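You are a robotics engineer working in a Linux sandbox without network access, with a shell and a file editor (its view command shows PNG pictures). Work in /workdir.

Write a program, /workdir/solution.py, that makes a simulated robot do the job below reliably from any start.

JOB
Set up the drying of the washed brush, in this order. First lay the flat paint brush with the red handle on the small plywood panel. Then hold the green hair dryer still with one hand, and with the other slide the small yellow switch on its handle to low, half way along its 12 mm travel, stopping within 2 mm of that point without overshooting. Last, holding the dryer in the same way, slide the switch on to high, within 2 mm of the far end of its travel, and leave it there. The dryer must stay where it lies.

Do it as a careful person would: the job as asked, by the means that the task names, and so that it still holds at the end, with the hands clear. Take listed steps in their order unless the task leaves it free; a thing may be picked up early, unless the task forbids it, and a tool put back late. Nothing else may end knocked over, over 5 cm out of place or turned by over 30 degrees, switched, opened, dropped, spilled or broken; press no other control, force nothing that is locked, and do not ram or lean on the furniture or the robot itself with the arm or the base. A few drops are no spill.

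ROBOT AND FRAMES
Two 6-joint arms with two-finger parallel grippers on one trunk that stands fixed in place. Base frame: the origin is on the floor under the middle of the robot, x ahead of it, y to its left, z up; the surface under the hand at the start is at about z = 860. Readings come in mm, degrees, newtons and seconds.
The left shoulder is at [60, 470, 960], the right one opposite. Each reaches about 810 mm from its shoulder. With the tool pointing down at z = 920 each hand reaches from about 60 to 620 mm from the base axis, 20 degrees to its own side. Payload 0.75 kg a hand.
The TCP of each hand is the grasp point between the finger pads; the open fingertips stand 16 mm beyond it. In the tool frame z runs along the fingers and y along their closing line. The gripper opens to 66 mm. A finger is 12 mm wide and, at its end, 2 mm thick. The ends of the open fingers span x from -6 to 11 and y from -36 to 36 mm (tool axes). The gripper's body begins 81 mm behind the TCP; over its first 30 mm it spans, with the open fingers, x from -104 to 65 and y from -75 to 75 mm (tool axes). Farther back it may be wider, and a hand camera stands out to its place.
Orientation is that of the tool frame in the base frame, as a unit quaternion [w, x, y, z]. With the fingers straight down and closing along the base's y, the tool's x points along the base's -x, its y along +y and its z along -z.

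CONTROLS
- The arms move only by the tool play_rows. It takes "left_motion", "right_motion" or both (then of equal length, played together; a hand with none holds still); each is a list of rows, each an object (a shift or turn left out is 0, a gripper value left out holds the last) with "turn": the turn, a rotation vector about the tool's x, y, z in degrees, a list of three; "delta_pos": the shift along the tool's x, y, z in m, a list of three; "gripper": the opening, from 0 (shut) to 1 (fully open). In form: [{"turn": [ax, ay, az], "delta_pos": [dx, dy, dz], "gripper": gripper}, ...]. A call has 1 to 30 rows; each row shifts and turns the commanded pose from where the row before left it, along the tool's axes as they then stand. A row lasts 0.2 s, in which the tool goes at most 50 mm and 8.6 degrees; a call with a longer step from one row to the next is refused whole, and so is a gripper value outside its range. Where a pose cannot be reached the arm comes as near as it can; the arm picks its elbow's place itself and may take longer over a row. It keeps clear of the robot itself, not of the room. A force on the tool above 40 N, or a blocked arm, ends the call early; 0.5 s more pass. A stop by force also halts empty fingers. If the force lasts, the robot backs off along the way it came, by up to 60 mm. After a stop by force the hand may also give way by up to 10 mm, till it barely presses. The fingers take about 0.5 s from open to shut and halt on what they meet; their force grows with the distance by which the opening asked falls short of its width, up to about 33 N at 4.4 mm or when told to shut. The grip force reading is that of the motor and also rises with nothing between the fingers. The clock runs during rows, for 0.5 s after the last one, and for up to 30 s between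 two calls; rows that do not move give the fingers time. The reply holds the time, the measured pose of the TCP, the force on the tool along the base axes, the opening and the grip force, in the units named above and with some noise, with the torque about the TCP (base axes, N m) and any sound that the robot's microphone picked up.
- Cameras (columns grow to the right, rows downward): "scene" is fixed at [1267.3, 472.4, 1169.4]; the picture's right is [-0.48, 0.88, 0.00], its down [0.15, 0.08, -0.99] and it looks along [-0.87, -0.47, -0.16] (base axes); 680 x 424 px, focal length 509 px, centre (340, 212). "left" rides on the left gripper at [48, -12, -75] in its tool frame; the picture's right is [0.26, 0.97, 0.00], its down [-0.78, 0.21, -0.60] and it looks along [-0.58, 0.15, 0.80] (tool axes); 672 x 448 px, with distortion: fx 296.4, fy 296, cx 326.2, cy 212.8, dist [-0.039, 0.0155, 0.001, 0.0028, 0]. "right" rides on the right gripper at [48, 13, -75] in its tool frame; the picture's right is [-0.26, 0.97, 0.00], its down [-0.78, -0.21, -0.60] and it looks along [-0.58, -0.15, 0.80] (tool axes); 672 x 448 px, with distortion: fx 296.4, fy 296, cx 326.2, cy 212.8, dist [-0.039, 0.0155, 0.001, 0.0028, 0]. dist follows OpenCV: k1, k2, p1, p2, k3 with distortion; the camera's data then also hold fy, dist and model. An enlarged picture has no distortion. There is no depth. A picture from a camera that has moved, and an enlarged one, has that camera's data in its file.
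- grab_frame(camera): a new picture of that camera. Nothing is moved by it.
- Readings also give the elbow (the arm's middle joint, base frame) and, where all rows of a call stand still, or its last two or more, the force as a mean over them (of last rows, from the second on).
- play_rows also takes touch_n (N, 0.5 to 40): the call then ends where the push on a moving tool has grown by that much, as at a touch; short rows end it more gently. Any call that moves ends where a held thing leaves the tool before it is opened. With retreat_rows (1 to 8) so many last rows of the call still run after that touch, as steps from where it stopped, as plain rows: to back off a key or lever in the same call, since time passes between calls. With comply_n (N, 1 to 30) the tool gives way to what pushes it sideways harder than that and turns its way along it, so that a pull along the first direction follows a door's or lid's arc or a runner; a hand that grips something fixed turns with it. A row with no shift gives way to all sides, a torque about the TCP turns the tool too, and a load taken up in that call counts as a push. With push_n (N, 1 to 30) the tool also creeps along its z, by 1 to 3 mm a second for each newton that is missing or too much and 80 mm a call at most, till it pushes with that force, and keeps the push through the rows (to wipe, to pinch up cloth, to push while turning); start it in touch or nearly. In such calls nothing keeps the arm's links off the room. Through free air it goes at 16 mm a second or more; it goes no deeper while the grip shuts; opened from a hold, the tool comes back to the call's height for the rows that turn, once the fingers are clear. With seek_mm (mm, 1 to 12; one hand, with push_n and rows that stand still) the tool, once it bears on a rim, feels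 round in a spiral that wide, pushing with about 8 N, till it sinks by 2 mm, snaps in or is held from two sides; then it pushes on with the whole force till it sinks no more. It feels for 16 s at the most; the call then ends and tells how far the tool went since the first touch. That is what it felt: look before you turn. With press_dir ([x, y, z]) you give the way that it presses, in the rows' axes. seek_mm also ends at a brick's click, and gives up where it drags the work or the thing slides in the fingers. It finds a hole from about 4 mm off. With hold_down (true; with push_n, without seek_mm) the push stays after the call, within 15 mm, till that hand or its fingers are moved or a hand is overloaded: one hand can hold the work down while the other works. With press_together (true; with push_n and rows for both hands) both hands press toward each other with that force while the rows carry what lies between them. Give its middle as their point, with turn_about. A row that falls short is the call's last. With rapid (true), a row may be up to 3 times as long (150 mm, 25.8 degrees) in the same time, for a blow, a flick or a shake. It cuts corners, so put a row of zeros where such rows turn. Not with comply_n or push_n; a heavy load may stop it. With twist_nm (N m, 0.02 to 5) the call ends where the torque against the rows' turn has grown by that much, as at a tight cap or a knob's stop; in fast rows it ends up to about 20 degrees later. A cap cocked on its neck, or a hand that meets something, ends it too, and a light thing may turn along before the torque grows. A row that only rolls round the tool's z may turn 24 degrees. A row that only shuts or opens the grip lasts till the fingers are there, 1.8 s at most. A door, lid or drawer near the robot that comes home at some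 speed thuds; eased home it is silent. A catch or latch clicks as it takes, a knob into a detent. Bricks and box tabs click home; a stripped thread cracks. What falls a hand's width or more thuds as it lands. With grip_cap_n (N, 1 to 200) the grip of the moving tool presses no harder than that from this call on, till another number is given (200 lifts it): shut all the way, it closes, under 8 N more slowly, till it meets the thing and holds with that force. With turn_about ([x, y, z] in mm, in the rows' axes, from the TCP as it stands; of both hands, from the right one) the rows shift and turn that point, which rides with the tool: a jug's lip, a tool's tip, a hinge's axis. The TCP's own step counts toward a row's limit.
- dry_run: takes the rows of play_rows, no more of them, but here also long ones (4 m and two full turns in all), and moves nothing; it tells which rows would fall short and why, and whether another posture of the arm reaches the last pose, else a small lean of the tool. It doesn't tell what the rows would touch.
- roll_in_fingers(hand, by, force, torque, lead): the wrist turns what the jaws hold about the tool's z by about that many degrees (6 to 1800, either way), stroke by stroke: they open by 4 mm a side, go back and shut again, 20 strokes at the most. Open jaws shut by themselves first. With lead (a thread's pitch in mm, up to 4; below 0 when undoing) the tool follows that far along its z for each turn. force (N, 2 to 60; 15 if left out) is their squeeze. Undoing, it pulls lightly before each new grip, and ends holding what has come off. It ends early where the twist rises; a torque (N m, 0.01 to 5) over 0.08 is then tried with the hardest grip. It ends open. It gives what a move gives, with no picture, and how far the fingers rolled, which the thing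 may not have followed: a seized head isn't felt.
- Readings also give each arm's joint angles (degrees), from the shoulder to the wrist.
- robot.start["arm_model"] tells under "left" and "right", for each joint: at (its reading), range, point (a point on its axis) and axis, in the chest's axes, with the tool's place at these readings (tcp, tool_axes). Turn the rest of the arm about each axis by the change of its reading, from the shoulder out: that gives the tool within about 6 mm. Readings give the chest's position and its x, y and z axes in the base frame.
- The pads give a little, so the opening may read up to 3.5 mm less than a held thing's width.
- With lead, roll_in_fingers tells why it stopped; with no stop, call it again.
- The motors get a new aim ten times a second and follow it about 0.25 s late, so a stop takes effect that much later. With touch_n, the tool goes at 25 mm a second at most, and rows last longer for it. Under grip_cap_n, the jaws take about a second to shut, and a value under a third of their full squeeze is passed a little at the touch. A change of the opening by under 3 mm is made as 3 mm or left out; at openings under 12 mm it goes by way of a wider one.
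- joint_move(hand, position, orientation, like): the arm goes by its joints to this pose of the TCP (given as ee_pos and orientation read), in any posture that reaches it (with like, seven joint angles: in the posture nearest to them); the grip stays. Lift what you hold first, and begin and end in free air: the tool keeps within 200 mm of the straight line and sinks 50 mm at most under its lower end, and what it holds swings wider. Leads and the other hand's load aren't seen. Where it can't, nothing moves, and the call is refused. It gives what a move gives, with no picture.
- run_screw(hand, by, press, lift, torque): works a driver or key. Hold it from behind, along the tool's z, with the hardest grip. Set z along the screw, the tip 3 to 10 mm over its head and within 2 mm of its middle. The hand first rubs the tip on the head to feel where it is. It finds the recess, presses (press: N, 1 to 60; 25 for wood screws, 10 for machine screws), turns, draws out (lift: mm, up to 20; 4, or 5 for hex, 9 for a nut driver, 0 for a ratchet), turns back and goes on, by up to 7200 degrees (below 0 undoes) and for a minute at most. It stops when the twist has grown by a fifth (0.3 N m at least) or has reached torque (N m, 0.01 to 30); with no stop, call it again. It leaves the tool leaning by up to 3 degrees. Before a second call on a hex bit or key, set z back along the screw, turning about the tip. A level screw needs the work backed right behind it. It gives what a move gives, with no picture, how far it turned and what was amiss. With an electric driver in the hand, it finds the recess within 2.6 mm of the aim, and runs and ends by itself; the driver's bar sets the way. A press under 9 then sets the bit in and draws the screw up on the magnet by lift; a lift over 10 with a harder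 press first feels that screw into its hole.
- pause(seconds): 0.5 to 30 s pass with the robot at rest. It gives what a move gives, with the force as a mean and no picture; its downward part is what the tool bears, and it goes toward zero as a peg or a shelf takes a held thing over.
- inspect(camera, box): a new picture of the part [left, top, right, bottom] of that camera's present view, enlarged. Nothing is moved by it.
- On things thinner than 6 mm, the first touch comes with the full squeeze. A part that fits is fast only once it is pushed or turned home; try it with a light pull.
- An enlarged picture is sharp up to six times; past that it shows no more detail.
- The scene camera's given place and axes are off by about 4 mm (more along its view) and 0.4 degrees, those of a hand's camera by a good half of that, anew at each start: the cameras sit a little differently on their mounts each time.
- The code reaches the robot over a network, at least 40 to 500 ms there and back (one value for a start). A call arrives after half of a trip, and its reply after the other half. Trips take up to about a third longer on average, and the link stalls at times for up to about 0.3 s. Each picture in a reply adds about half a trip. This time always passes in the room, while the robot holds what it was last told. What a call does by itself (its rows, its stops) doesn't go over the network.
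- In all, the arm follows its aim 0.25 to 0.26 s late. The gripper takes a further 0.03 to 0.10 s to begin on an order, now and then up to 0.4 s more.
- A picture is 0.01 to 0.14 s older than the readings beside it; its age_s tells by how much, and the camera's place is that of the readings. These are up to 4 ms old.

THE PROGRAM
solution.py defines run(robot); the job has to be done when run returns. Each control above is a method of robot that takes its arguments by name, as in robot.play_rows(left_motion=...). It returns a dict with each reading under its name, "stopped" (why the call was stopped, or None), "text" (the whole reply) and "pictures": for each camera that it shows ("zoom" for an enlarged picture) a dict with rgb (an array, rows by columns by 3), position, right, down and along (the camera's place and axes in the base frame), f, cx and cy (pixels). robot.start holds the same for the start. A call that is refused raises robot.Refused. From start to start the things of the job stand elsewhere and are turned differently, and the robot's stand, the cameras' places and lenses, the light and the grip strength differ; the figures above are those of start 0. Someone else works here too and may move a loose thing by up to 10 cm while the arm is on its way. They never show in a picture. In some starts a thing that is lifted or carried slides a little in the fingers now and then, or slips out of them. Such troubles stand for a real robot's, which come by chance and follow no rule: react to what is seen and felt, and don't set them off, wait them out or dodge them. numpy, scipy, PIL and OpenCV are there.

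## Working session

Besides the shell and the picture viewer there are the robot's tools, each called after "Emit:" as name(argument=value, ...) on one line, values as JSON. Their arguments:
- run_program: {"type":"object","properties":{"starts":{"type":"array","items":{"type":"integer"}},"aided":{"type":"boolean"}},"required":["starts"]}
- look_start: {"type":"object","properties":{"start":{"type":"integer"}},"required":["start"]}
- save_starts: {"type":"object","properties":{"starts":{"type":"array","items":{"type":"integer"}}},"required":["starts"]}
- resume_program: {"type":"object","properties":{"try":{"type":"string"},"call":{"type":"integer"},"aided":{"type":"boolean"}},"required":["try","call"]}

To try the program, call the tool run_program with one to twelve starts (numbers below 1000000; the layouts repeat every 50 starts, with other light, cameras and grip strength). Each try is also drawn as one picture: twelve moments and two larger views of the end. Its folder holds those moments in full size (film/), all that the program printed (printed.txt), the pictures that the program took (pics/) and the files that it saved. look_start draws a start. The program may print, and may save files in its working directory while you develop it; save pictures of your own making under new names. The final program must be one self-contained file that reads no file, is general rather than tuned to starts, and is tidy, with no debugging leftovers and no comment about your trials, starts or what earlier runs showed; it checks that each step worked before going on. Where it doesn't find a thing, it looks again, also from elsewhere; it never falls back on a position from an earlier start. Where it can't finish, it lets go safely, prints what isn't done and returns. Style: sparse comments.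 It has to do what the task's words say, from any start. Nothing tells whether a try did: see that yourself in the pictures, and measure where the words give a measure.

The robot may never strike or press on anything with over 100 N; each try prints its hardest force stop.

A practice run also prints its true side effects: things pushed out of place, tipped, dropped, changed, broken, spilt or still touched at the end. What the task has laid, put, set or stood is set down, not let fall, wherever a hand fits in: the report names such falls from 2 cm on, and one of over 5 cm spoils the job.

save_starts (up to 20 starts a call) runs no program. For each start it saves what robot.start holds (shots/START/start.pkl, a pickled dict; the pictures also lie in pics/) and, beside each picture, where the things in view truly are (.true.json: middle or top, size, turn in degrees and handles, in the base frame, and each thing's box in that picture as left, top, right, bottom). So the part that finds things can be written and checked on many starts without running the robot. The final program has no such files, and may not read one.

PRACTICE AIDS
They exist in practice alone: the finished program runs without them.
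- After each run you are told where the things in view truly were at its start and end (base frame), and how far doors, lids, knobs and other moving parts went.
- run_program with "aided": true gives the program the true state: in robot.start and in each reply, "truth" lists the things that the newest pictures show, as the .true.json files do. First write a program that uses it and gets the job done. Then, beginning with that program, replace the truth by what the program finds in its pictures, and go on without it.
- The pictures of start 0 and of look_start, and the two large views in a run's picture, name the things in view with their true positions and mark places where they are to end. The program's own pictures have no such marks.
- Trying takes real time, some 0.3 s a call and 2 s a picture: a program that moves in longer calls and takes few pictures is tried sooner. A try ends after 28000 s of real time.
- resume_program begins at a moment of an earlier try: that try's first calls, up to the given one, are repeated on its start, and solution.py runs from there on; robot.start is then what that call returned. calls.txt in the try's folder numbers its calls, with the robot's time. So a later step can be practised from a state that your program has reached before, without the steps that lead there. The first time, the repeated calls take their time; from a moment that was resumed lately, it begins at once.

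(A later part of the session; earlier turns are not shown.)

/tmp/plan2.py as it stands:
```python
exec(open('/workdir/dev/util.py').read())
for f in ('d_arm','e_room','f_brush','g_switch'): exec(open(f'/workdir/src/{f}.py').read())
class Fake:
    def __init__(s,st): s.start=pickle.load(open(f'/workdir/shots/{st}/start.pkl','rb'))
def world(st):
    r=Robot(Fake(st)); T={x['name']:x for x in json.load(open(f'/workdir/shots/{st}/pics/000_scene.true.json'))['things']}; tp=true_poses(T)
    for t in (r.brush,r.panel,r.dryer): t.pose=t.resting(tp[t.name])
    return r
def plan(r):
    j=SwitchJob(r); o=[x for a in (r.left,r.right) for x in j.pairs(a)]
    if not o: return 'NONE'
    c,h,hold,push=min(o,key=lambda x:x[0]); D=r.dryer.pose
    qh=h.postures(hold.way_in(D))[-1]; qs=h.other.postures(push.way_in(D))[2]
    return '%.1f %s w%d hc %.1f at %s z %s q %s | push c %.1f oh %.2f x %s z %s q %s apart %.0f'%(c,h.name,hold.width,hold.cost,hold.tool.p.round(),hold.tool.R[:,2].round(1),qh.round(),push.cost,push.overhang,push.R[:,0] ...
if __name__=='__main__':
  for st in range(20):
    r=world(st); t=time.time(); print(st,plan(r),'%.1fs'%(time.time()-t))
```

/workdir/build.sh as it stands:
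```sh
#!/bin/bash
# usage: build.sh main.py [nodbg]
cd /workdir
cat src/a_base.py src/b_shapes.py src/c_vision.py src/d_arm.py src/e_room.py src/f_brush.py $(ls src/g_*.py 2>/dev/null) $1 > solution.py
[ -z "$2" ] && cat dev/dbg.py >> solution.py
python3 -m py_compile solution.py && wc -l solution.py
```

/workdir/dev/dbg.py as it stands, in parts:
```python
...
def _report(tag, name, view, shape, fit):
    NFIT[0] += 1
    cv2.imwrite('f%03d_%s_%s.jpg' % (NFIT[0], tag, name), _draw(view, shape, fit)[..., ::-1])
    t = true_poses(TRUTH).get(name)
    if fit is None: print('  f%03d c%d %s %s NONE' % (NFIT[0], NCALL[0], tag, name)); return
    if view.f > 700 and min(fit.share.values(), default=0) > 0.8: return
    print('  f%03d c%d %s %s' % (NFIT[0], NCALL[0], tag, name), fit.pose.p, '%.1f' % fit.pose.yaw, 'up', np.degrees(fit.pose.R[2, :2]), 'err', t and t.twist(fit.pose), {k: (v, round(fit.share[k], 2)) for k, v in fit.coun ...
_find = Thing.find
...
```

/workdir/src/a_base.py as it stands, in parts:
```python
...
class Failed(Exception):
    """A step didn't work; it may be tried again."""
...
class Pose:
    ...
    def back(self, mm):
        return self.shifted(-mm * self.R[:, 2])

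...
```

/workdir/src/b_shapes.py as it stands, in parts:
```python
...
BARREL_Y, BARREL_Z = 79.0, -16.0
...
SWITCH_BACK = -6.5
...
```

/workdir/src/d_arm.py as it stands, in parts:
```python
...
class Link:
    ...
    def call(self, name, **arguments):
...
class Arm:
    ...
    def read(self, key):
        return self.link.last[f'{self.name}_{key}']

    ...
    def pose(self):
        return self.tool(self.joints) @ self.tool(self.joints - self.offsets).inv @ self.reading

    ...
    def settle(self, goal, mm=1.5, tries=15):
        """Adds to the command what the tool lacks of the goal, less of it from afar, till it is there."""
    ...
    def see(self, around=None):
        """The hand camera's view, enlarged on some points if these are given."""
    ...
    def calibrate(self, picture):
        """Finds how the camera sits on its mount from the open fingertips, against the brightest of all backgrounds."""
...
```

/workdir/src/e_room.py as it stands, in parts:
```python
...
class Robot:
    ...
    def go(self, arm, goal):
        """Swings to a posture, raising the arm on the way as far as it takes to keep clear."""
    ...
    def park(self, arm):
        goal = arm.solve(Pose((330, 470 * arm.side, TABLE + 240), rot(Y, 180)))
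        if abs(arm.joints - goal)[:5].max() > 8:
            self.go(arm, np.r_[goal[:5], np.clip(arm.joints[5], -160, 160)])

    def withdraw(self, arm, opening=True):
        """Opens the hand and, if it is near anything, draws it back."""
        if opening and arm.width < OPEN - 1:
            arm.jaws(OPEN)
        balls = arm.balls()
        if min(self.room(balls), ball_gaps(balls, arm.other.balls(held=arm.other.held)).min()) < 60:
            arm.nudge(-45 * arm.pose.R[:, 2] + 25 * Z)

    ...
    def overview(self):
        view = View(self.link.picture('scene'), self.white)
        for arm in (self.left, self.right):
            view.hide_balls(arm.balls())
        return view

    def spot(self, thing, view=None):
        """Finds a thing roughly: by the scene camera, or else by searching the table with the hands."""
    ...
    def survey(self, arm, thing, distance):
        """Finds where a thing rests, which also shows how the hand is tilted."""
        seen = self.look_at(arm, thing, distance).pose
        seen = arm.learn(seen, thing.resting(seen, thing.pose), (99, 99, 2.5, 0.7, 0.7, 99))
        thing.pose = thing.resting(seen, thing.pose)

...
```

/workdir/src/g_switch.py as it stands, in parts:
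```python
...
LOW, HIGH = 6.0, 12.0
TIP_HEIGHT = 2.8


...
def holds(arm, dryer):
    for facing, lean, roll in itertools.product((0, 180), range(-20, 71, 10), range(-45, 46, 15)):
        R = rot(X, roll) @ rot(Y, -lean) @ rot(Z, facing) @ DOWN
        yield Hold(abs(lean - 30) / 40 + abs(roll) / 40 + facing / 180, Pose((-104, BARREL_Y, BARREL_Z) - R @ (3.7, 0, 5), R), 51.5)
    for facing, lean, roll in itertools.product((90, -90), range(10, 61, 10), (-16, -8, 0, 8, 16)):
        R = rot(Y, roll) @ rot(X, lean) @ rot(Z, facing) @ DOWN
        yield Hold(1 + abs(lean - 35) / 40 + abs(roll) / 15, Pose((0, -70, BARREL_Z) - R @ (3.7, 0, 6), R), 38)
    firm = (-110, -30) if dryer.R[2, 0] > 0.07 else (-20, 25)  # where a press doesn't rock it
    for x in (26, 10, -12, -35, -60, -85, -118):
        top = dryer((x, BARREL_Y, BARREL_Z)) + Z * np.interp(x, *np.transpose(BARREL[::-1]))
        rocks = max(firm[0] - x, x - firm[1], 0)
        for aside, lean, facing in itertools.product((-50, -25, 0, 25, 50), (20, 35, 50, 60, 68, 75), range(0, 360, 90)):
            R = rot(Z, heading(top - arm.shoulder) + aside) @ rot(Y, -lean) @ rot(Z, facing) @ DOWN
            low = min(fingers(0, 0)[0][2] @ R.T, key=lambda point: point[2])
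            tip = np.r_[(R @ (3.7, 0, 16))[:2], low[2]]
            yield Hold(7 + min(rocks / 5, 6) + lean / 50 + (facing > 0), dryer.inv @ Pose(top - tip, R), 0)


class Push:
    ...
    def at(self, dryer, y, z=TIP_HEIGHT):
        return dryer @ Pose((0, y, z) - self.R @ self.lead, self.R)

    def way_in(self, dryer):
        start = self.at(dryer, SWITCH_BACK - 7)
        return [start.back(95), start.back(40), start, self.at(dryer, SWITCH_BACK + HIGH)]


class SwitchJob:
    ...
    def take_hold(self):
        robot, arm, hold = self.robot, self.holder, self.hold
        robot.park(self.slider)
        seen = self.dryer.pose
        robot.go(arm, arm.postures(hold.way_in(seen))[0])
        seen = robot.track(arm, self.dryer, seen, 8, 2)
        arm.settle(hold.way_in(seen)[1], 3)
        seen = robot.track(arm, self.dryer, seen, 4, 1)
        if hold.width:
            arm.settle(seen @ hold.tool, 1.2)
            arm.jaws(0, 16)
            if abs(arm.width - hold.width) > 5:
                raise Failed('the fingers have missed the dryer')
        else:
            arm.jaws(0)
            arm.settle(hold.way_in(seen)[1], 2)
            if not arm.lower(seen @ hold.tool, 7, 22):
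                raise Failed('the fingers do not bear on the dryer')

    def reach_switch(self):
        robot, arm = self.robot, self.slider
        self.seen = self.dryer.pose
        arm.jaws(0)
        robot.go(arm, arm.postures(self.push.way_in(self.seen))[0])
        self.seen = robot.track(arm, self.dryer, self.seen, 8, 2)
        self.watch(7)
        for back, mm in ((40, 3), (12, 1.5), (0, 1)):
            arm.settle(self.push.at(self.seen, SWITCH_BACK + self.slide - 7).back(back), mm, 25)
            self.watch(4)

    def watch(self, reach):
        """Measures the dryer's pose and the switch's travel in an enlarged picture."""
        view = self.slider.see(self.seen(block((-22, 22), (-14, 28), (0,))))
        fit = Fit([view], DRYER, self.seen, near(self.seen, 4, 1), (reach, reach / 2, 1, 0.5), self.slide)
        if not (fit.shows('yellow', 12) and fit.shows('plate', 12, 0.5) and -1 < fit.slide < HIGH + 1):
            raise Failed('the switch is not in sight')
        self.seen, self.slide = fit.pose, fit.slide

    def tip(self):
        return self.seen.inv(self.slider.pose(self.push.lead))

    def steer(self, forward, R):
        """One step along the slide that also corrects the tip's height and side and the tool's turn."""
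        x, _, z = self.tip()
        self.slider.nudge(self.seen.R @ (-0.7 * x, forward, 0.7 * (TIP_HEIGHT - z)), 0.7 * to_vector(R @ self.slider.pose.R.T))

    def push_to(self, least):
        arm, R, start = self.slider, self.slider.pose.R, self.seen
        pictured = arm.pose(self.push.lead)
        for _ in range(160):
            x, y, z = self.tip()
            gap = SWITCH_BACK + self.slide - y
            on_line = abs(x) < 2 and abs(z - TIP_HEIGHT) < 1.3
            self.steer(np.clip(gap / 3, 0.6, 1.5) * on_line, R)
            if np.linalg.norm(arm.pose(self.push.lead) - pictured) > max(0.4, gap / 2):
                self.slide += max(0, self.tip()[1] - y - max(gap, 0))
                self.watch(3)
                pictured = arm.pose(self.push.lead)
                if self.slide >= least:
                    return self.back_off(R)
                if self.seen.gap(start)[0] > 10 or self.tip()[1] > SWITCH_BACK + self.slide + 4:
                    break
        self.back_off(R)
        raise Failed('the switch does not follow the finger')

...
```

View /tmp/m.png

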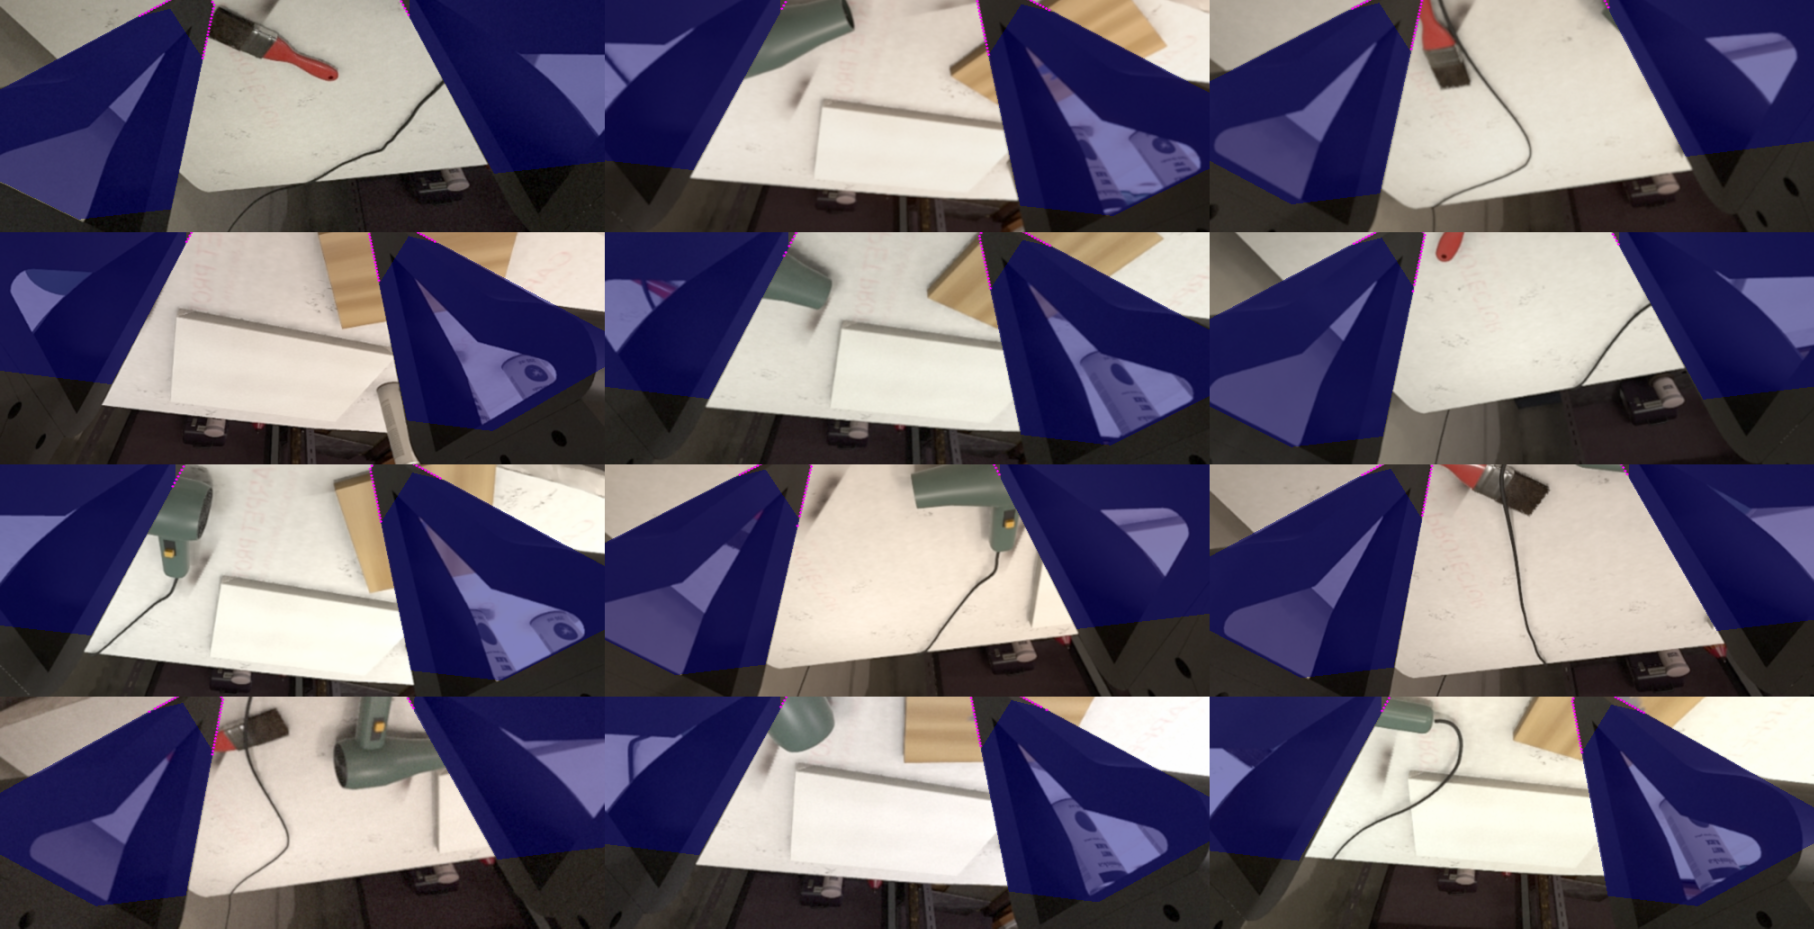

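```bash
cd /workdir; python3 - <<'E'
import re
p='src/e_room.py'; s=open(p).read()
s=s.replace('''    def withdraw(self, arm, opening=True):''','''    def calibrate(self, arm):
        """Rolls the hand on till both fingertips have shown against the bright table."""
        for roll in (30, -60, 90, -120, 150):
            if not arm.calibrated:
                self.go(arm, arm.joints + roll * np.eye(6)[5])
                arm.see()

    def withdraw(self, arm, opening=True):''')
open(p,'w').write(s)
p='src/g_switch.py'; s=open(p).read()
s=s.replace("TIP_HEIGHT = 2.8\n","TIP_HEIGHT, RUN_UP = 3.0, 12.0\n")
s=s.replace("start = self.at(dryer, SWITCH_BACK - 7)","start = self.at(dryer, SWITCH_BACK - RUN_UP)")
s=s.replace("Pose((-104, BARREL_Y, BARREL_Z) - R @ (3.7, 0, 5), R), 51.5)","Pose((-106, BARREL_Y, BARREL_Z) - R @ (3.7, 0, 5), R), 54)")
s=s.replace("abs(arm.width - hold.width) > 5","abs(arm.width - hold.width) > 7")
s=s.replace("""        for back, mm in ((40, 3), (12, 1.5), (0, 1)):
            arm.settle(self.push.at(self.seen, SWITCH_BACK + self.slide - 7).back(back), mm, 25)""","""        for back, mm in ((40, 3), (12, 2), (0, 1.5)):
            arm.settle(self.push.at(self.seen, SWITCH_BACK + self.slide - RUN_UP).back(back), mm, 25)""")
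a=s.index("    def push_to(self, least):"); 
s=s[:a]+'''    def push_to(self, least, step):
        """Creeps on, with a picture after each movement near the switch, till that has gone far enough."""
        arm, R, start = self.slider, self.slider.pose.R, self.seen
        pictured = arm.pose(self.push.lead)
        for _ in range(160):
            x, y, z = self.tip()
            gap = SWITCH_BACK + self.slide - y
            on_line = abs(x) < 2.5 and abs(z - TIP_HEIGHT) < 1.5
            self.steer(np.clip(gap / 4, step, 2) * on_line, R)
            if np.linalg.norm(arm.pose(self.push.lead) - pictured) > max(step / 2, gap - 4):
                self.slide += max(0, self.tip()[1] - y - max(gap, 0))
                self.watch(3)
                pictured = arm.pose(self.push.lead)
                if self.slide >= least:
                    return self.back_off(R)
                if self.seen.gap(start)[0] > 10 or self.tip()[1] > SWITCH_BACK + self.slide + 4:
                    break
        self.back_off(R)
        raise Failed('the switch does not follow the finger')

    def back_off(self, R):
        """Takes the load off at once, leaves the switch and lets it come to rest."""
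        reached = self.tip()[1]
        for step in [-6] + 15 * [-2.5]:
            if self.tip()[1] > reached - 2:
                self.steer(step, R)
        self.robot.link.call('pause', seconds=2.5)
        self.watch(3)

    def set_low(self):
        """The detent draws the switch the last bit of the way, so the push ends early."""
        for least in (LOW - 2, LOW - 1.6, LOW - 1.2):
            if self.slide < LOW - 1.5:
                self.push_to(least, 0.6)
        if self.slide < LOW - 1.8:
            raise Failed('the switch does not stay at low')
        if self.slide > LOW + 2:
            print(f'Not done: the switch went past low, to {self.slide:.1f} mm.')
        self.was_low = True

    def set_high(self):
        for _ in range(3):
            if self.slide < HIGH - 1.2:
                self.push_to(HIGH - 0.9, 1.2)
        if self.slide < HIGH - 1.8:
            raise Failed('the switch does not stay at high')


'''
open(p,'w').write(s)
E
cat > dev/m3.py <<'E'
def run(robot):
    r = Robot(robot)
    view = r.overview()
    for t in (r.dryer, r.panel, r.brush): r.spot(t, view)
    for arm in (r.left, r.right): r.calibrate(arm)
    r.park(r.right); r.survey(r.left, r.panel, 380)
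    SwitchJob(r).run()
    print('done')
E
python3 - <<'E'
p='/workdir/dev/dbg.py'; s=open(p).read()
s=s.replace("    if view.f > 700 and min(fit.share.values(), default=0) > 0.8: return\n","    if view.f > 500 and name == 'dryer' and tag == 'fit' and min(fit.share.get('yellow', 0), fit.share.get('plate', 0)) > 0.65: return\n")
open(p,'w').write(s)
E
./build.sh dev/m3.py; python3 /tmp/plan2.py | cut -c1-220
```

```text
1267 solution.py
0 2.2 right w54 hc 1.4 at [-109.   80.  -11.] z [-0.2 -0.3 -1. ] q [36. 37. 65.  8. 69. -6.] | push c 0.8 oh -0.26 x [0.  0.9 0.4] z [ 0.   0.4 -0.9] q [-67.  41.  61.  12.  47. 157.] apart 65 4.6s
1 18.8 left w0 hc 15.5 at [-128.   74.   23.] z [ 0.7  0.6 -0.4] q [-46.  66.  30.  -0.   8.   0.] | push c 0.0 oh 0.09 x [0.  1.  0.1] z [ 0.   0.1 -1. ] q [  31.   25.   83.   -8.   61. -146.] apart 60 0.6s
2 2.2 left w54 hc 0.4 at [-112.   80.  -14.] z [ 0.5 -0.2 -0.8] q [ -45.   38.   74.  -28.   35. -147.] | push c 0.0 oh 0.09 x [0.  1.  0.1] z [ 0.   0.1 -1. ] q [  46.   19.   92.  -14.   59. -158.] apart 85 3.6s
3 2.0 left w54 hc 0.0 at [-112.   79.  -14.] z [ 0.5 -0.  -0.9] q [-66.  56.  41.  31.  56. 139.] | push c 0.0 oh 0.09 x [0.  1.  0.1] z [ 0.   0.1 -1. ] q [ 30.   8. 108.  -2.  48. 155.] apart 76 2.4s
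4 8.1 left w38 hc 1.1 at [ -0. -77. -14.] z [ 0.   0.6 -0.8] q [-69.  31.  94.  66.  26.  82.] | push c 2.5 oh 0.28 x [ 0.   1.  -0.1] z [-0.5 -0.1 -0.8] q [  51.   20.   93.    2.   43. -102.] apart 30 4.6s
5 14.6 left w0 hc 9.4 at [25. 90. 30.] z [-0.8 -0.5 -0.3] q [-56.  62.  34.  -1.  17. -89.] | push c 3.6 oh 0.47 x [ 0.   1.  -0.3] z [ 0.4 -0.2 -0.9] q [19. 46. 49. 22. 72. 12.] apart 55 0.2s
6 12.8 left w0 hc 7.9 at [38. 90. 36.] z [-0.6 -0.3 -0.8] q [ -43.   40.   56.  -21.   55. -141.] | push c 4.9 oh 0.54 x [ 0.2  0.9 -0.3] z [ 0.5 -0.4 -0.8] q [33. 53. 39. 22. 58. 36.] apart 53 0.4s
7 2.0 left w54 hc 0.0 at [-112.   79.  -14.] z [ 0.5 -0.  -0.9] q [-64.  36.  79.  43.  49. 113.] | push c 0.0 oh 0.09 x [0.  1.  0.1] z [ 0.   0.1 -1. ] q [ 40.  25.  83.  -1.  57. 149.] apart 76 3.0s
8 2.1 left w54 hc 0.0 at [-112.   79.  -14.] z [ 0.5 -0.  -0.9] q [-54.  31.  88.  43.  38. 122.] | push c 0.0 oh 0.09 x [0.  1.  0.1] z [ 0.   0.1 -1. ] q [ 41.  43.  52.  -2.  70. 154.] apart 76 2.8s
9 9.0 left w38 hc 1.1 at [ -0. -77. -14.] z [ 0.   0.6 -0.8] q [-67.  59.  41.  41.  47. 110.] | push c 2.1 oh 0.28 x [ 0.   1.  -0.1] z [-0.4 -0.1 -0.9] q [  36.   24.   85.    8.   57. -128.] apart 22 1.5s
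10 1.5 left w54 hc 0.2 at [-112.   79.  -15.] z [ 0.6 -0.  -0.8] q [-57.  50.  51.  41.  65. 115.] | push c 1.2 oh -0.04 x [0.  1.  0.3] z [ 0.3  0.2 -0.9] q [ 31.  46.  49.  10.  58. 124.] apart 69 2.2s
11 1.7 left w54 hc 0.4 at [-112.   80.  -14.] z [ 0.5 -0.2 -0.8] q [-65.  41.  63.  32.  75.  74.] | push c 1.3 oh 0.21 x [-0.2  1.  -0. ] z [ 0.4  0.1 -0.9] q [41. 49. 44.  8. 61. 86.] apart 63 2.3s
12 3.4 right w54 hc 1.4 at [-109.   80.  -11.] z [-0.2 -0.3 -1. ] q [27. 37. 64. -0. 66. 38.] | push c 2.0 oh -0.32 x [0.  0.8 0.6] z [-0.3  0.6 -0.8] q [ -47.   48.   53.  -32.   43. -117.] apart 98 2.1s
13 3.8 right w54 hc 1.0 at [-109.   79.  -10.] z [-0.2 -0.  -1. ] q [40. 52. 38. -8. 81.  1.] | push c 1.2 oh -0.22 x [0.  0.9 0.4] z [-0.1  0.4 -0.9] q [-64.  42.  60.  19.  50. 155.] apart 63 4.5s
14 1.2 left w54 hc 0.4 at [-112.   78.  -14.] z [ 0.5  0.2 -0.8] q [-43.  51.  48. -28.  54. -90.] | push c 0.0 oh 0.09 x [0.  1.  0.1] z [ 0.   0.1 -1. ] q [ 58.  26.  81. -13.  72. -93.] apart 70 4.5s
15 5.3 left w54 hc 1.9 at [-110.   83.  -12.] z [ 0.  -0.7 -0.7] q [-67.  52.  44.  25.  55.  46.] | push c 1.2 oh 0.12 x [0.  1.  0.1] z [ 0.4  0.1 -0.9] q [31. 44. 54. 23. 67. 60.] apart 70 2.0s
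16 0.4 left w54 hc 0.2 at [-112.   79.  -15.] z [ 0.6 -0.  -0.8] q [-59.  36.  76.  26.  31. 154.] | push c 0.2 oh 0.22 x [-0.3  1.   0.1] z [ 0.   0.1 -1. ] q [ 37.  13. 102.   1.  53. 159.] apart 99 2.4s
17 2.5 left w54 hc 0.2 at [-111.   79.  -13.] z [ 0.3 -0.  -0.9] q [-55.  28.  89.  26.  42. 144.] | push c 0.2 oh 0.22 x [-0.3  1.   0.1] z [ 0.   0.1 -1. ] q [ 47.  29.  76.  -7.  61. 157.] apart 73 3.7s
18 2.7 left w54 hc 0.2 at [-111.   79.  -13.] z [ 0.3 -0.  -0.9] q [ -35.   35.   77.  -24.   47. -113.] | push c 0.4 oh -0.08 x [0.  1.  0.3] z [ 0.   0.3 -1. ] q [  62.   39.   61.  -25.   76. -116.] apart 72 4.5s
19 1.3 right w54 hc 0.9 at [-111.   80.  -12.] z [ 0.2 -0.3 -1. ] q [31. 39. 61. 11. 86. 22.] | push c 0.4 oh -0.08 x [0.  1.  0.3] z [ 0.   0.3 -1. ] q [ -59.   43.   53.  -11.   63. -153.] apart 74 4.1s
```

Emit:
run_program(starts=[2,0,4], aided=true)

```text
start 2: the program ran to its end; ended at 180 s after 124 calls; force stops 0; side effects: none; picture: runs/014_start2/film.png
truly, at the start (base frame, mm): paint brush middle [502.0, -392.0, 868.0], turned -6.0 degrees; plywood painting panel middle [477.0, 322.0, 869.0], turned -26.0 degrees; hair dryer middle [437.0, -105.0, 888.0], turned -60.0 degrees; hair dryer switch middle [443.0, -147.0, 913.0], slid to -0.0 (shut 0.0, open 12.0); hair dryer impeller middle [521.0, -120.0, 905.0], turned to -0.3 degrees (shut 0.0, open 360.0)
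truly, at the end (base frame, mm): paint brush middle [502.0, -392.0, 868.0], turned -6.0 degrees; plywood painting panel middle [477.0, 322.0, 869.0], turned -26.0 degrees; hair dryer middle [437.0, -106.0, 888.0], turned -60.0 degrees; hair dryer switch middle [453.0, -141.0, 915.0], slid to 12.0 (shut 0.0, open 12.0)
truly, parts that move: hair dryer switch slides from 0 (shut) to 12 (open) mm: -0 at the start, -0 to 12 on the way, 12 at the end; hair dryer impeller turns from 0 (shut) to 360 (open) degrees: -0.3 at the start, -0.3 to 373405 on the way, 373405 at the end
1.1, 0.2, -1.3]
 watch c75-76 0.1s tip [ 0.3 -7.4  2.1] s 1.39 true 1.2 dryer [438.0, -107.0, 889.0] -60.0 10 F [ 0.9 -1.3  2.3] hold [0.8, -0.2, -1.3]
 watch c78-79 0.1s tip [ 0.5 -7.2  2.2] s 1.77 true 1.6 dryer [438.0, -107.0, 889.0] -60.0 10 F [  3.6 -14.1  -1.8] hold [1.1, -0.3, -1.5]
 watch c80-81 0.1s tip [ 0.5 -6.7  4.2] s 2.63 true 2.5 dryer [438.0, -107.0, 889.0] -60.0 10 F [  3.3 -15.6  -1.9] hold [1.2, 0.3, -1.0]
 watch c82-83 0.1s tip [ 0.1 -4.   5.9] s 5.35 true 5.2 dryer [438.0, -107.0, 889.0] -60.0 10 F [  2.9 -17.   -0.2] hold [0.3, 0.6, -0.8]
 watch c85-86 0.1s tip [-0.5 -7.8  1. ] s 5.53 true 5.4 dryer [438.0, -107.0, 889.0] -60.0 10 F [-3.3 12.3  2.4] hold [0.9, -0.7, -0.8]
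 back_off c83-86 0.1s 
 watch c96-97 0.1s tip [-0.9 -7.8  6.2] s 5.51 true 5.4 dryer [438.0, -107.0, 889.0] -60.0 9 F [ 2.  -7.9 -5.5] hold [1.9, 0.2, -1.6]
 watch c99-100 0.1s tip [ 0.8 -5.7  9.2] s 5.51 true 5.4 dryer [438.0, -107.0, 889.0] -60.0 9 F [  3.7 -15.4   0.8] hold [1.1, 0.2, -1.4]
 watch c101-102 0.1s tip [-0.3 -3.9  8.7] s 5.51 true 5.4 dryer [438.0, -107.0, 889.0] -60.0 9 F [ 0.6 -1.7  5.4] hold [0.2, -0.4, -1.2]
 watch c103-104 0.1s tip [-1.5 -4.5  3.4] s 5.61 true 5.5 dryer [438.0, -107.0, 889.0] -60.0 9 F [ 0.5 -6.6  2.4] hold [1.2, -0.5, -1.2]
 watch c105-106 0.1s tip [-0.5 -4.8  2. ] s 5.60 true 5.5 dryer [438.0, -107.0, 889.0] -60.0 9 F [  2.6 -16.4  -0.9] hold [0.7, -0.5, -1.5]
 watch c107-108 0.1s tip [-0.1 -3.5  2.5] s 5.61 true 5.5 dryer [438.0, -107.0, 889.0] -60.0 9 F [  2.9 -16.1   0.6] hold [1.1, -1.0, -0.7]
 watch c109-110 0.1s tip [-0.1 -3.2  2.4] s 5.80 true 5.7 dryer [438.0, -107.0, 889.0] -60.0 9 F [  3.7 -16.5   0.5] hold [1.4, 0.0, -1.5]
 watch c111-112 0.1s tip [-0.2 -1.3  2.9] s 7.75 true 7.7 dryer [438.0, -107.0, 889.0] -60.0 9 F [  2.5 -17.6  -0.2] hold [1.4, -0.1, -0.9]
   [sound] 113 ['heard: click']
 watch c113-114 0.1s tip [0.6 0.1 3.2] s 11.93 true 11.9 dryer [438.0, -107.0, 889.0] -60.0 9 F [  3.3 -17.4   0.1] hold [0.6, 0.8, -1.1]
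 watch c116-117 0.1s tip [ 1.9 -2.6  0.7] s 12.09 true 12.0 dryer [438.0, -107.0, 889.0] -60.0 9 F [-1.8 12.5  3.9] hold [0.8, 1.1, -0.9]
 back_off c114-117 0.1s 
 go c118-119 0.0s right [   0.   -16.5   99.8    0.    96.8 -160. ] miss [-3.2  0.9  3.3] w 0.0
 jaws c119-120 0.0s right (66.0,) w 65.9 F 0.1
 jaws c120-121 0.0s left (66.0,) w 65.7 F 0.1
 go c122-123 0.0s left [   0.   -16.5   99.8    0.    96.8 -146.5] miss [-3.8 -0.9  3.3] w 65.7
 jaws c123-124 0.0s left (66.0,) w 65.7 F 0.1
done

start 0: the program crashed; ended at 591 s after 508 calls; force stops 0; side effects: none; picture: runs/014_start0/film.png
truly, at the start (base frame, mm): paint brush middle [552.0, -397.0, 868.0], turned -136.0 degrees; plywood painting panel middle [406.0, 245.0, 869.0], turned 85.0 degrees; hair dryer middle [401.0, -119.0, 891.0], turned -140.0 degrees; hair dryer switch middle [358.0, -134.0, 910.0], slid to -0.0 (shut 0.0, open 12.0); hair dryer impeller middle [399.0, -205.0, 900.0], turned to -0.5 degrees (shut 0.0, open 360.0); spray can cap middle [635.0, 500.0, 1034.0], turned -80.0 degrees; black spray can middle [635.0, 500.0, 943.0], turned -80.0 degrees; webbing spray can middle [597.0, 672.0, 929.0], turned -53.0 degrees; spray can cap middle [770.0, 465.0, 1034.0], turned -105.0 degrees; white spray can middle [770.0, 465.0, 943.0], turned -105.0 degrees; grey painted glass shard middle [421.0, 856.0, 865.0], turned -90.0 degrees
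truly, at the end (base frame, mm): paint brush middle [552.0, -397.0, 868.0], turned -136.0 degrees; plywood painting panel middle [406.0, 245.0, 869.0], turned 85.0 degrees; hair dryer middle [398.0, -119.0, 891.0], turned -139.0 degrees; hair dryer switch middle [356.0, -134.0, 911.0], slid to -0.0 (shut 0.0, open 12.0); spray can cap middle [635.0, 500.0, 1034.0], turned -80.0 degrees; hair dryer impeller middle [398.0, -205.0, 900.0], turned to 120578.7 degrees (shut 0.0, open 360.0); black spray can middle [635.0, 500.0, 943.0], turned -80.0 degrees; spray can cap middle [770.0, 465.0, 1034.0], turned -105.0 degrees
truly, parts that move: hair dryer switch slides from 0 (shut) to 12 (open) mm: -0 at the start, -0 to 5.9 on the way, -0 at the end; hair dryer impeller turns from 0 (shut) to 360 (open) degrees: -0.5 at the start, -0.5 to 120579 on the way, 120579 at the end
119.0, 891.0] -139.0 8 F [ -8.7 -22.4   6. ] hold [-2.1, -0.9, 1.5]
 watch c480-481 0.1s tip [ 0.3 -5.3  3.8] s 1.57 true 1.5 dryer [398.0, -119.0, 891.0] -139.0 8 F [-1.2  7.7  8.7] hold [-0.8, -1.2, 1.2]
 back_off c478-481 0.1s 
   [sound] 482 ['heard: click']
 watch c482-483 0.1s tip [ 0.1 -5.8  3.6] s 0.86 true 0.8 dryer [398.0, -119.0, 891.0] -139.0 8 F [ -7.2 -13.4   8.3] hold [-1.4, -1.0, -0.1]
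 watch c485-486 0.1s tip [ 0.  -5.3  3.8] s 2.23 true 2.1 dryer [398.0, -119.0, 891.0] -139.0 8 F [ 2.5 16.9 12.4] hold [-1.1, -1.3, 0.7]
 watch c487-488 0.1s tip [ 0.2 -5.   3.9] s 2.30 true 2.2 dryer [398.0, -119.0, 891.0] -139.0 8 F [ -8.2 -13.1   8.4] hold [-1.5, -1.0, 1.2]
 watch c489-490 0.1s tip [ 0.1 -5.4  3.7] s 1.88 true 1.8 dryer [398.0, -119.0, 891.0] -139.0 8 F [ -8.8 -20.    7.8] hold [-0.6, -1.3, 1.5]
 watch c491-492 0.1s tip [ 0.1 -4.9  3.7] s 2.36 true 2.3 dryer [398.0, -119.0, 891.0] -139.0 8 F [-10.8 -20.8   8.9] hold [-1.4, -1.5, 1.6]
 watch c493-494 0.1s tip [ 0.  -4.4  3.7] s 2.59 true 2.5 dryer [398.0, -119.0, 891.0] -139.0 8 F [ -5.8 -13.4  10.1] hold [-1.3, -1.3, 1.4]
 watch c495-496 0.1s tip [ 0.  -2.9  3.5] s 4.04 true 4.0 dryer [398.0, -119.0, 891.0] -139.0 8 F [ -9.  -19.8   9.9] hold [-1.7, -0.2, 1.0]
 watch c497-498 0.1s tip [ 0.2 -1.7  3.8] s 5.40 true 5.4 dryer [398.0, -119.0, 891.0] -139.0 8 F [-10.3 -19.9   8.8] hold [-1.2, -1.8, 1.0]
 watch c500-501 0.1s tip [ 0.1 -5.8  2.9] s 1.35 true 1.3 dryer [398.0, -119.0, 891.0] -139.0 8 F [ 2.  13.9 12.3] hold [-0.8, -2.0, 1.1]
 back_off c498-501 0.1s 
Switch: the switch does not stay at low.
   [sound] 502 ['heard: click']
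 go c502-503 0.0s left [  0.  -16.5  99.8   0.   96.8 158.3] miss [-5.2  0.5  2.5] w 0.0
 jaws c503-504 0.0s left (66.0,) w 66.0 F 0.0
 jaws c504-505 0.0s right (66.0,) w 66.0 F 0.0
 go c506-507 0.0s right [  0.  -16.5  99.8   0.   96.8  -4.7] miss [-4.5  1.   0.8] w 66.0
 jaws c507-508 0.0s right (66.0,) w 66.0 F 0.1
Traceback (most recent call last):
  File "solution.py", line 1266, in run
    try: _run(robot)
         ~~~~^^^^^^^
  File "solution.py", line 1187, in run
    SwitchJob(r).run()
    ~~~~~~~~~~~~~~~~^^
  File "solution.py", line 1037, in run
    raise Failed('the switch could not be set')
<run_path>.Failed: the switch could not be set

start 4: the program ran to its end; ended at 298 s after 258 calls; force stops 0; side effects: none; picture: runs/014_start4/film.png
truly, at the start (base frame, mm): paint brush middle [561.0, -303.0, 868.0], turned -126.0 degrees; plywood painting panel middle [435.0, 290.0, 869.0], turned 161.0 degrees; hair dryer middle [441.0, -46.0, 888.0], turned -118.0 degrees; hair dryer switch middle [409.0, -72.0, 913.0], slid to -0.0 (shut 0.0, open 12.0)
truly, at the end (base frame, mm): paint brush middle [561.0, -303.0, 868.0], turned -126.0 degrees; plywood painting panel middle [435.0, 290.0, 869.0], turned 161.0 degrees; hair dryer middle [444.0, -49.0, 888.0], turned -118.0 degrees; hair dryer switch middle [422.0, -81.0, 915.0], slid to 12.0 (shut 0.0, open 12.0); spray can cap middle [635.0, 550.0, 1034.0], turned -80.0 degrees; black spray can middle [635.0, 550.0, 943.0], turned -80.0 degrees; hair dryer impeller middle [476.0, -127.0, 906.0], turned to 994835.8 degrees (shut 0.0, open 360.0)
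truly, parts that move: hair dryer switch slides from 0 (shut) to 12 (open) mm: -0 at the start, -0 to 12 on the way, 12 at the end; spray nozzle slides from 0 (shut) to 3 (open) mm: -0 at the start, -0 to -0 on the way, -0 at the end; hair dryer impeller turns from 0 (shut) to 360 (open) degrees: 994836 at the start, 994836 to 994836 on the way, 994836 at the end
443.0, -48.0, 888.0] -118.0 12 F [-9.9  3.6  5. ] hold [-3.1, 4.7, 3.3]
 watch c220-221 0.1s tip [-1.7 -4.1  3.4] s 7.14 true 6.9 dryer [443.0, -48.0, 888.0] -118.0 12 F [-9.6  2.2  2.6] hold [-3.0, 3.7, 2.8]
 watch c222-223 0.1s tip [-0.9 -3.8  3. ] s 7.14 true 6.9 dryer [443.0, -48.0, 888.0] -118.0 12 F [ 4.6 -3.1 -4.4] hold [-1.5, 2.5, 3.0]
 watch c224-225 0.1s tip [ 0.6 -1.9  2.7] s 7.15 true 6.9 dryer [443.0, -48.0, 888.0] -118.0 12 F [ 5.  -2.7 -5.3] hold [-1.9, 3.8, 2.2]
 watch c226-227 0.1s tip [ 0.9 -1.   2.9] s 7.14 true 6.9 dryer [443.0, -48.0, 888.0] -118.0 12 F [ 8.2 -4.2 -6.1] hold [-2.4, 3.9, 3.9]
 watch c228-229 0.1s tip [0.7 0.1 5.1] s 7.16 true 6.9 dryer [443.0, -48.0, 888.0] -118.0 12 F [15.  -5.5 -7.7] hold [-1.7, 3.9, 3.4]
 watch c230-231 0.1s tip [0.9 0.8 5.3] s 7.16 true 6.9 dryer [443.0, -48.0, 888.0] -118.0 12 F [ 3.9 -1.2 -1.2] hold [-2.0, 3.3, 2.5]
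 watch c233-234 0.1s tip [-0.3  0.1  5.9] s 7.17 true 6.9 dryer [443.0, -48.0, 888.0] -118.0 12 F [ 7.7 -2.2 -0.1] hold [-2.2, 2.2, 4.1]
 watch c235-236 0.1s tip [0.5 0.9 5.4] s 7.17 true 6.9 dryer [443.0, -48.0, 888.0] -118.0 12 F [22.3 -6.3 -6.6] hold [-2.7, 2.7, 3.2]
 watch c237-238 0.1s tip [0.9 2.3 4.8] s 7.17 true 6.9 dryer [443.0, -48.0, 888.0] -118.0 12 F [ 8.3 -0.8  0.6] hold [-2.3, 2.1, 3.4]
 watch c239-240 0.1s tip [0.6 1.7 4.2] s 7.17 true 6.9 dryer [443.0, -48.0, 888.0] -118.0 12 F [ 9.2 -2.3  0.2] hold [-1.0, 2.6, 3.9]
 watch c241-242 0.1s tip [-0.   1.5  2.9] s 7.17 true 6.9 dryer [443.0, -49.0, 888.0] -118.0 12 F [15.4 -4.7 -2.9] hold [-0.2, 2.6, 3.2]
 watch c243-244 0.1s tip [0.3 2.9 2. ] s 7.21 true 6.9 dryer [444.0, -49.0, 888.0] -118.0 12 F [18.9 -6.  -5.1] hold [-1.0, 3.1, 3.6]
 watch c245-246 0.1s tip [-1.5  5.2  3.6] s 8.28 true 8.0 dryer [444.0, -49.0, 888.0] -118.0 12 F [21.9 -6.7 -6.4] hold [-1.9, 2.5, 3.0]
   [sound] 247 ['heard: click']
 watch c247-248 0.1s tip [-1.1  6.6  3.4] s 12.20 true 11.9 dryer [444.0, -49.0, 888.0] -118.0 12 F [17.5 -6.2 -4.6] hold [-0.3, 2.5, 2.6]
 watch c250-251 0.1s tip [-0.9  3.2 -0.1] s 12.22 true 12.0 dryer [444.0, -49.0, 888.0] -118.0 12 F [-8.   4.3  7.5] hold [-1.1, 1.6, 3.6]
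 back_off c248-251 0.1s 
 go c252-253 0.0s right [  -0.   -16.5   99.8    0.    96.7 -102.9] miss [-4.3 -2.1  1.8] w 0.0
 jaws c253-254 0.0s right (66.0,) w 66.1 F 0.1
 jaws c254-255 0.0s left (66.0,) w 66.1 F 0.1
 go c256-257 0.0s left [ -0.  -16.5  99.8   0.   96.7  89.8] miss [-1.8 -1.   6.3] w 66.1
 jaws c257-258 0.0s left (66.0,) w 66.1 F 0.0
done
```

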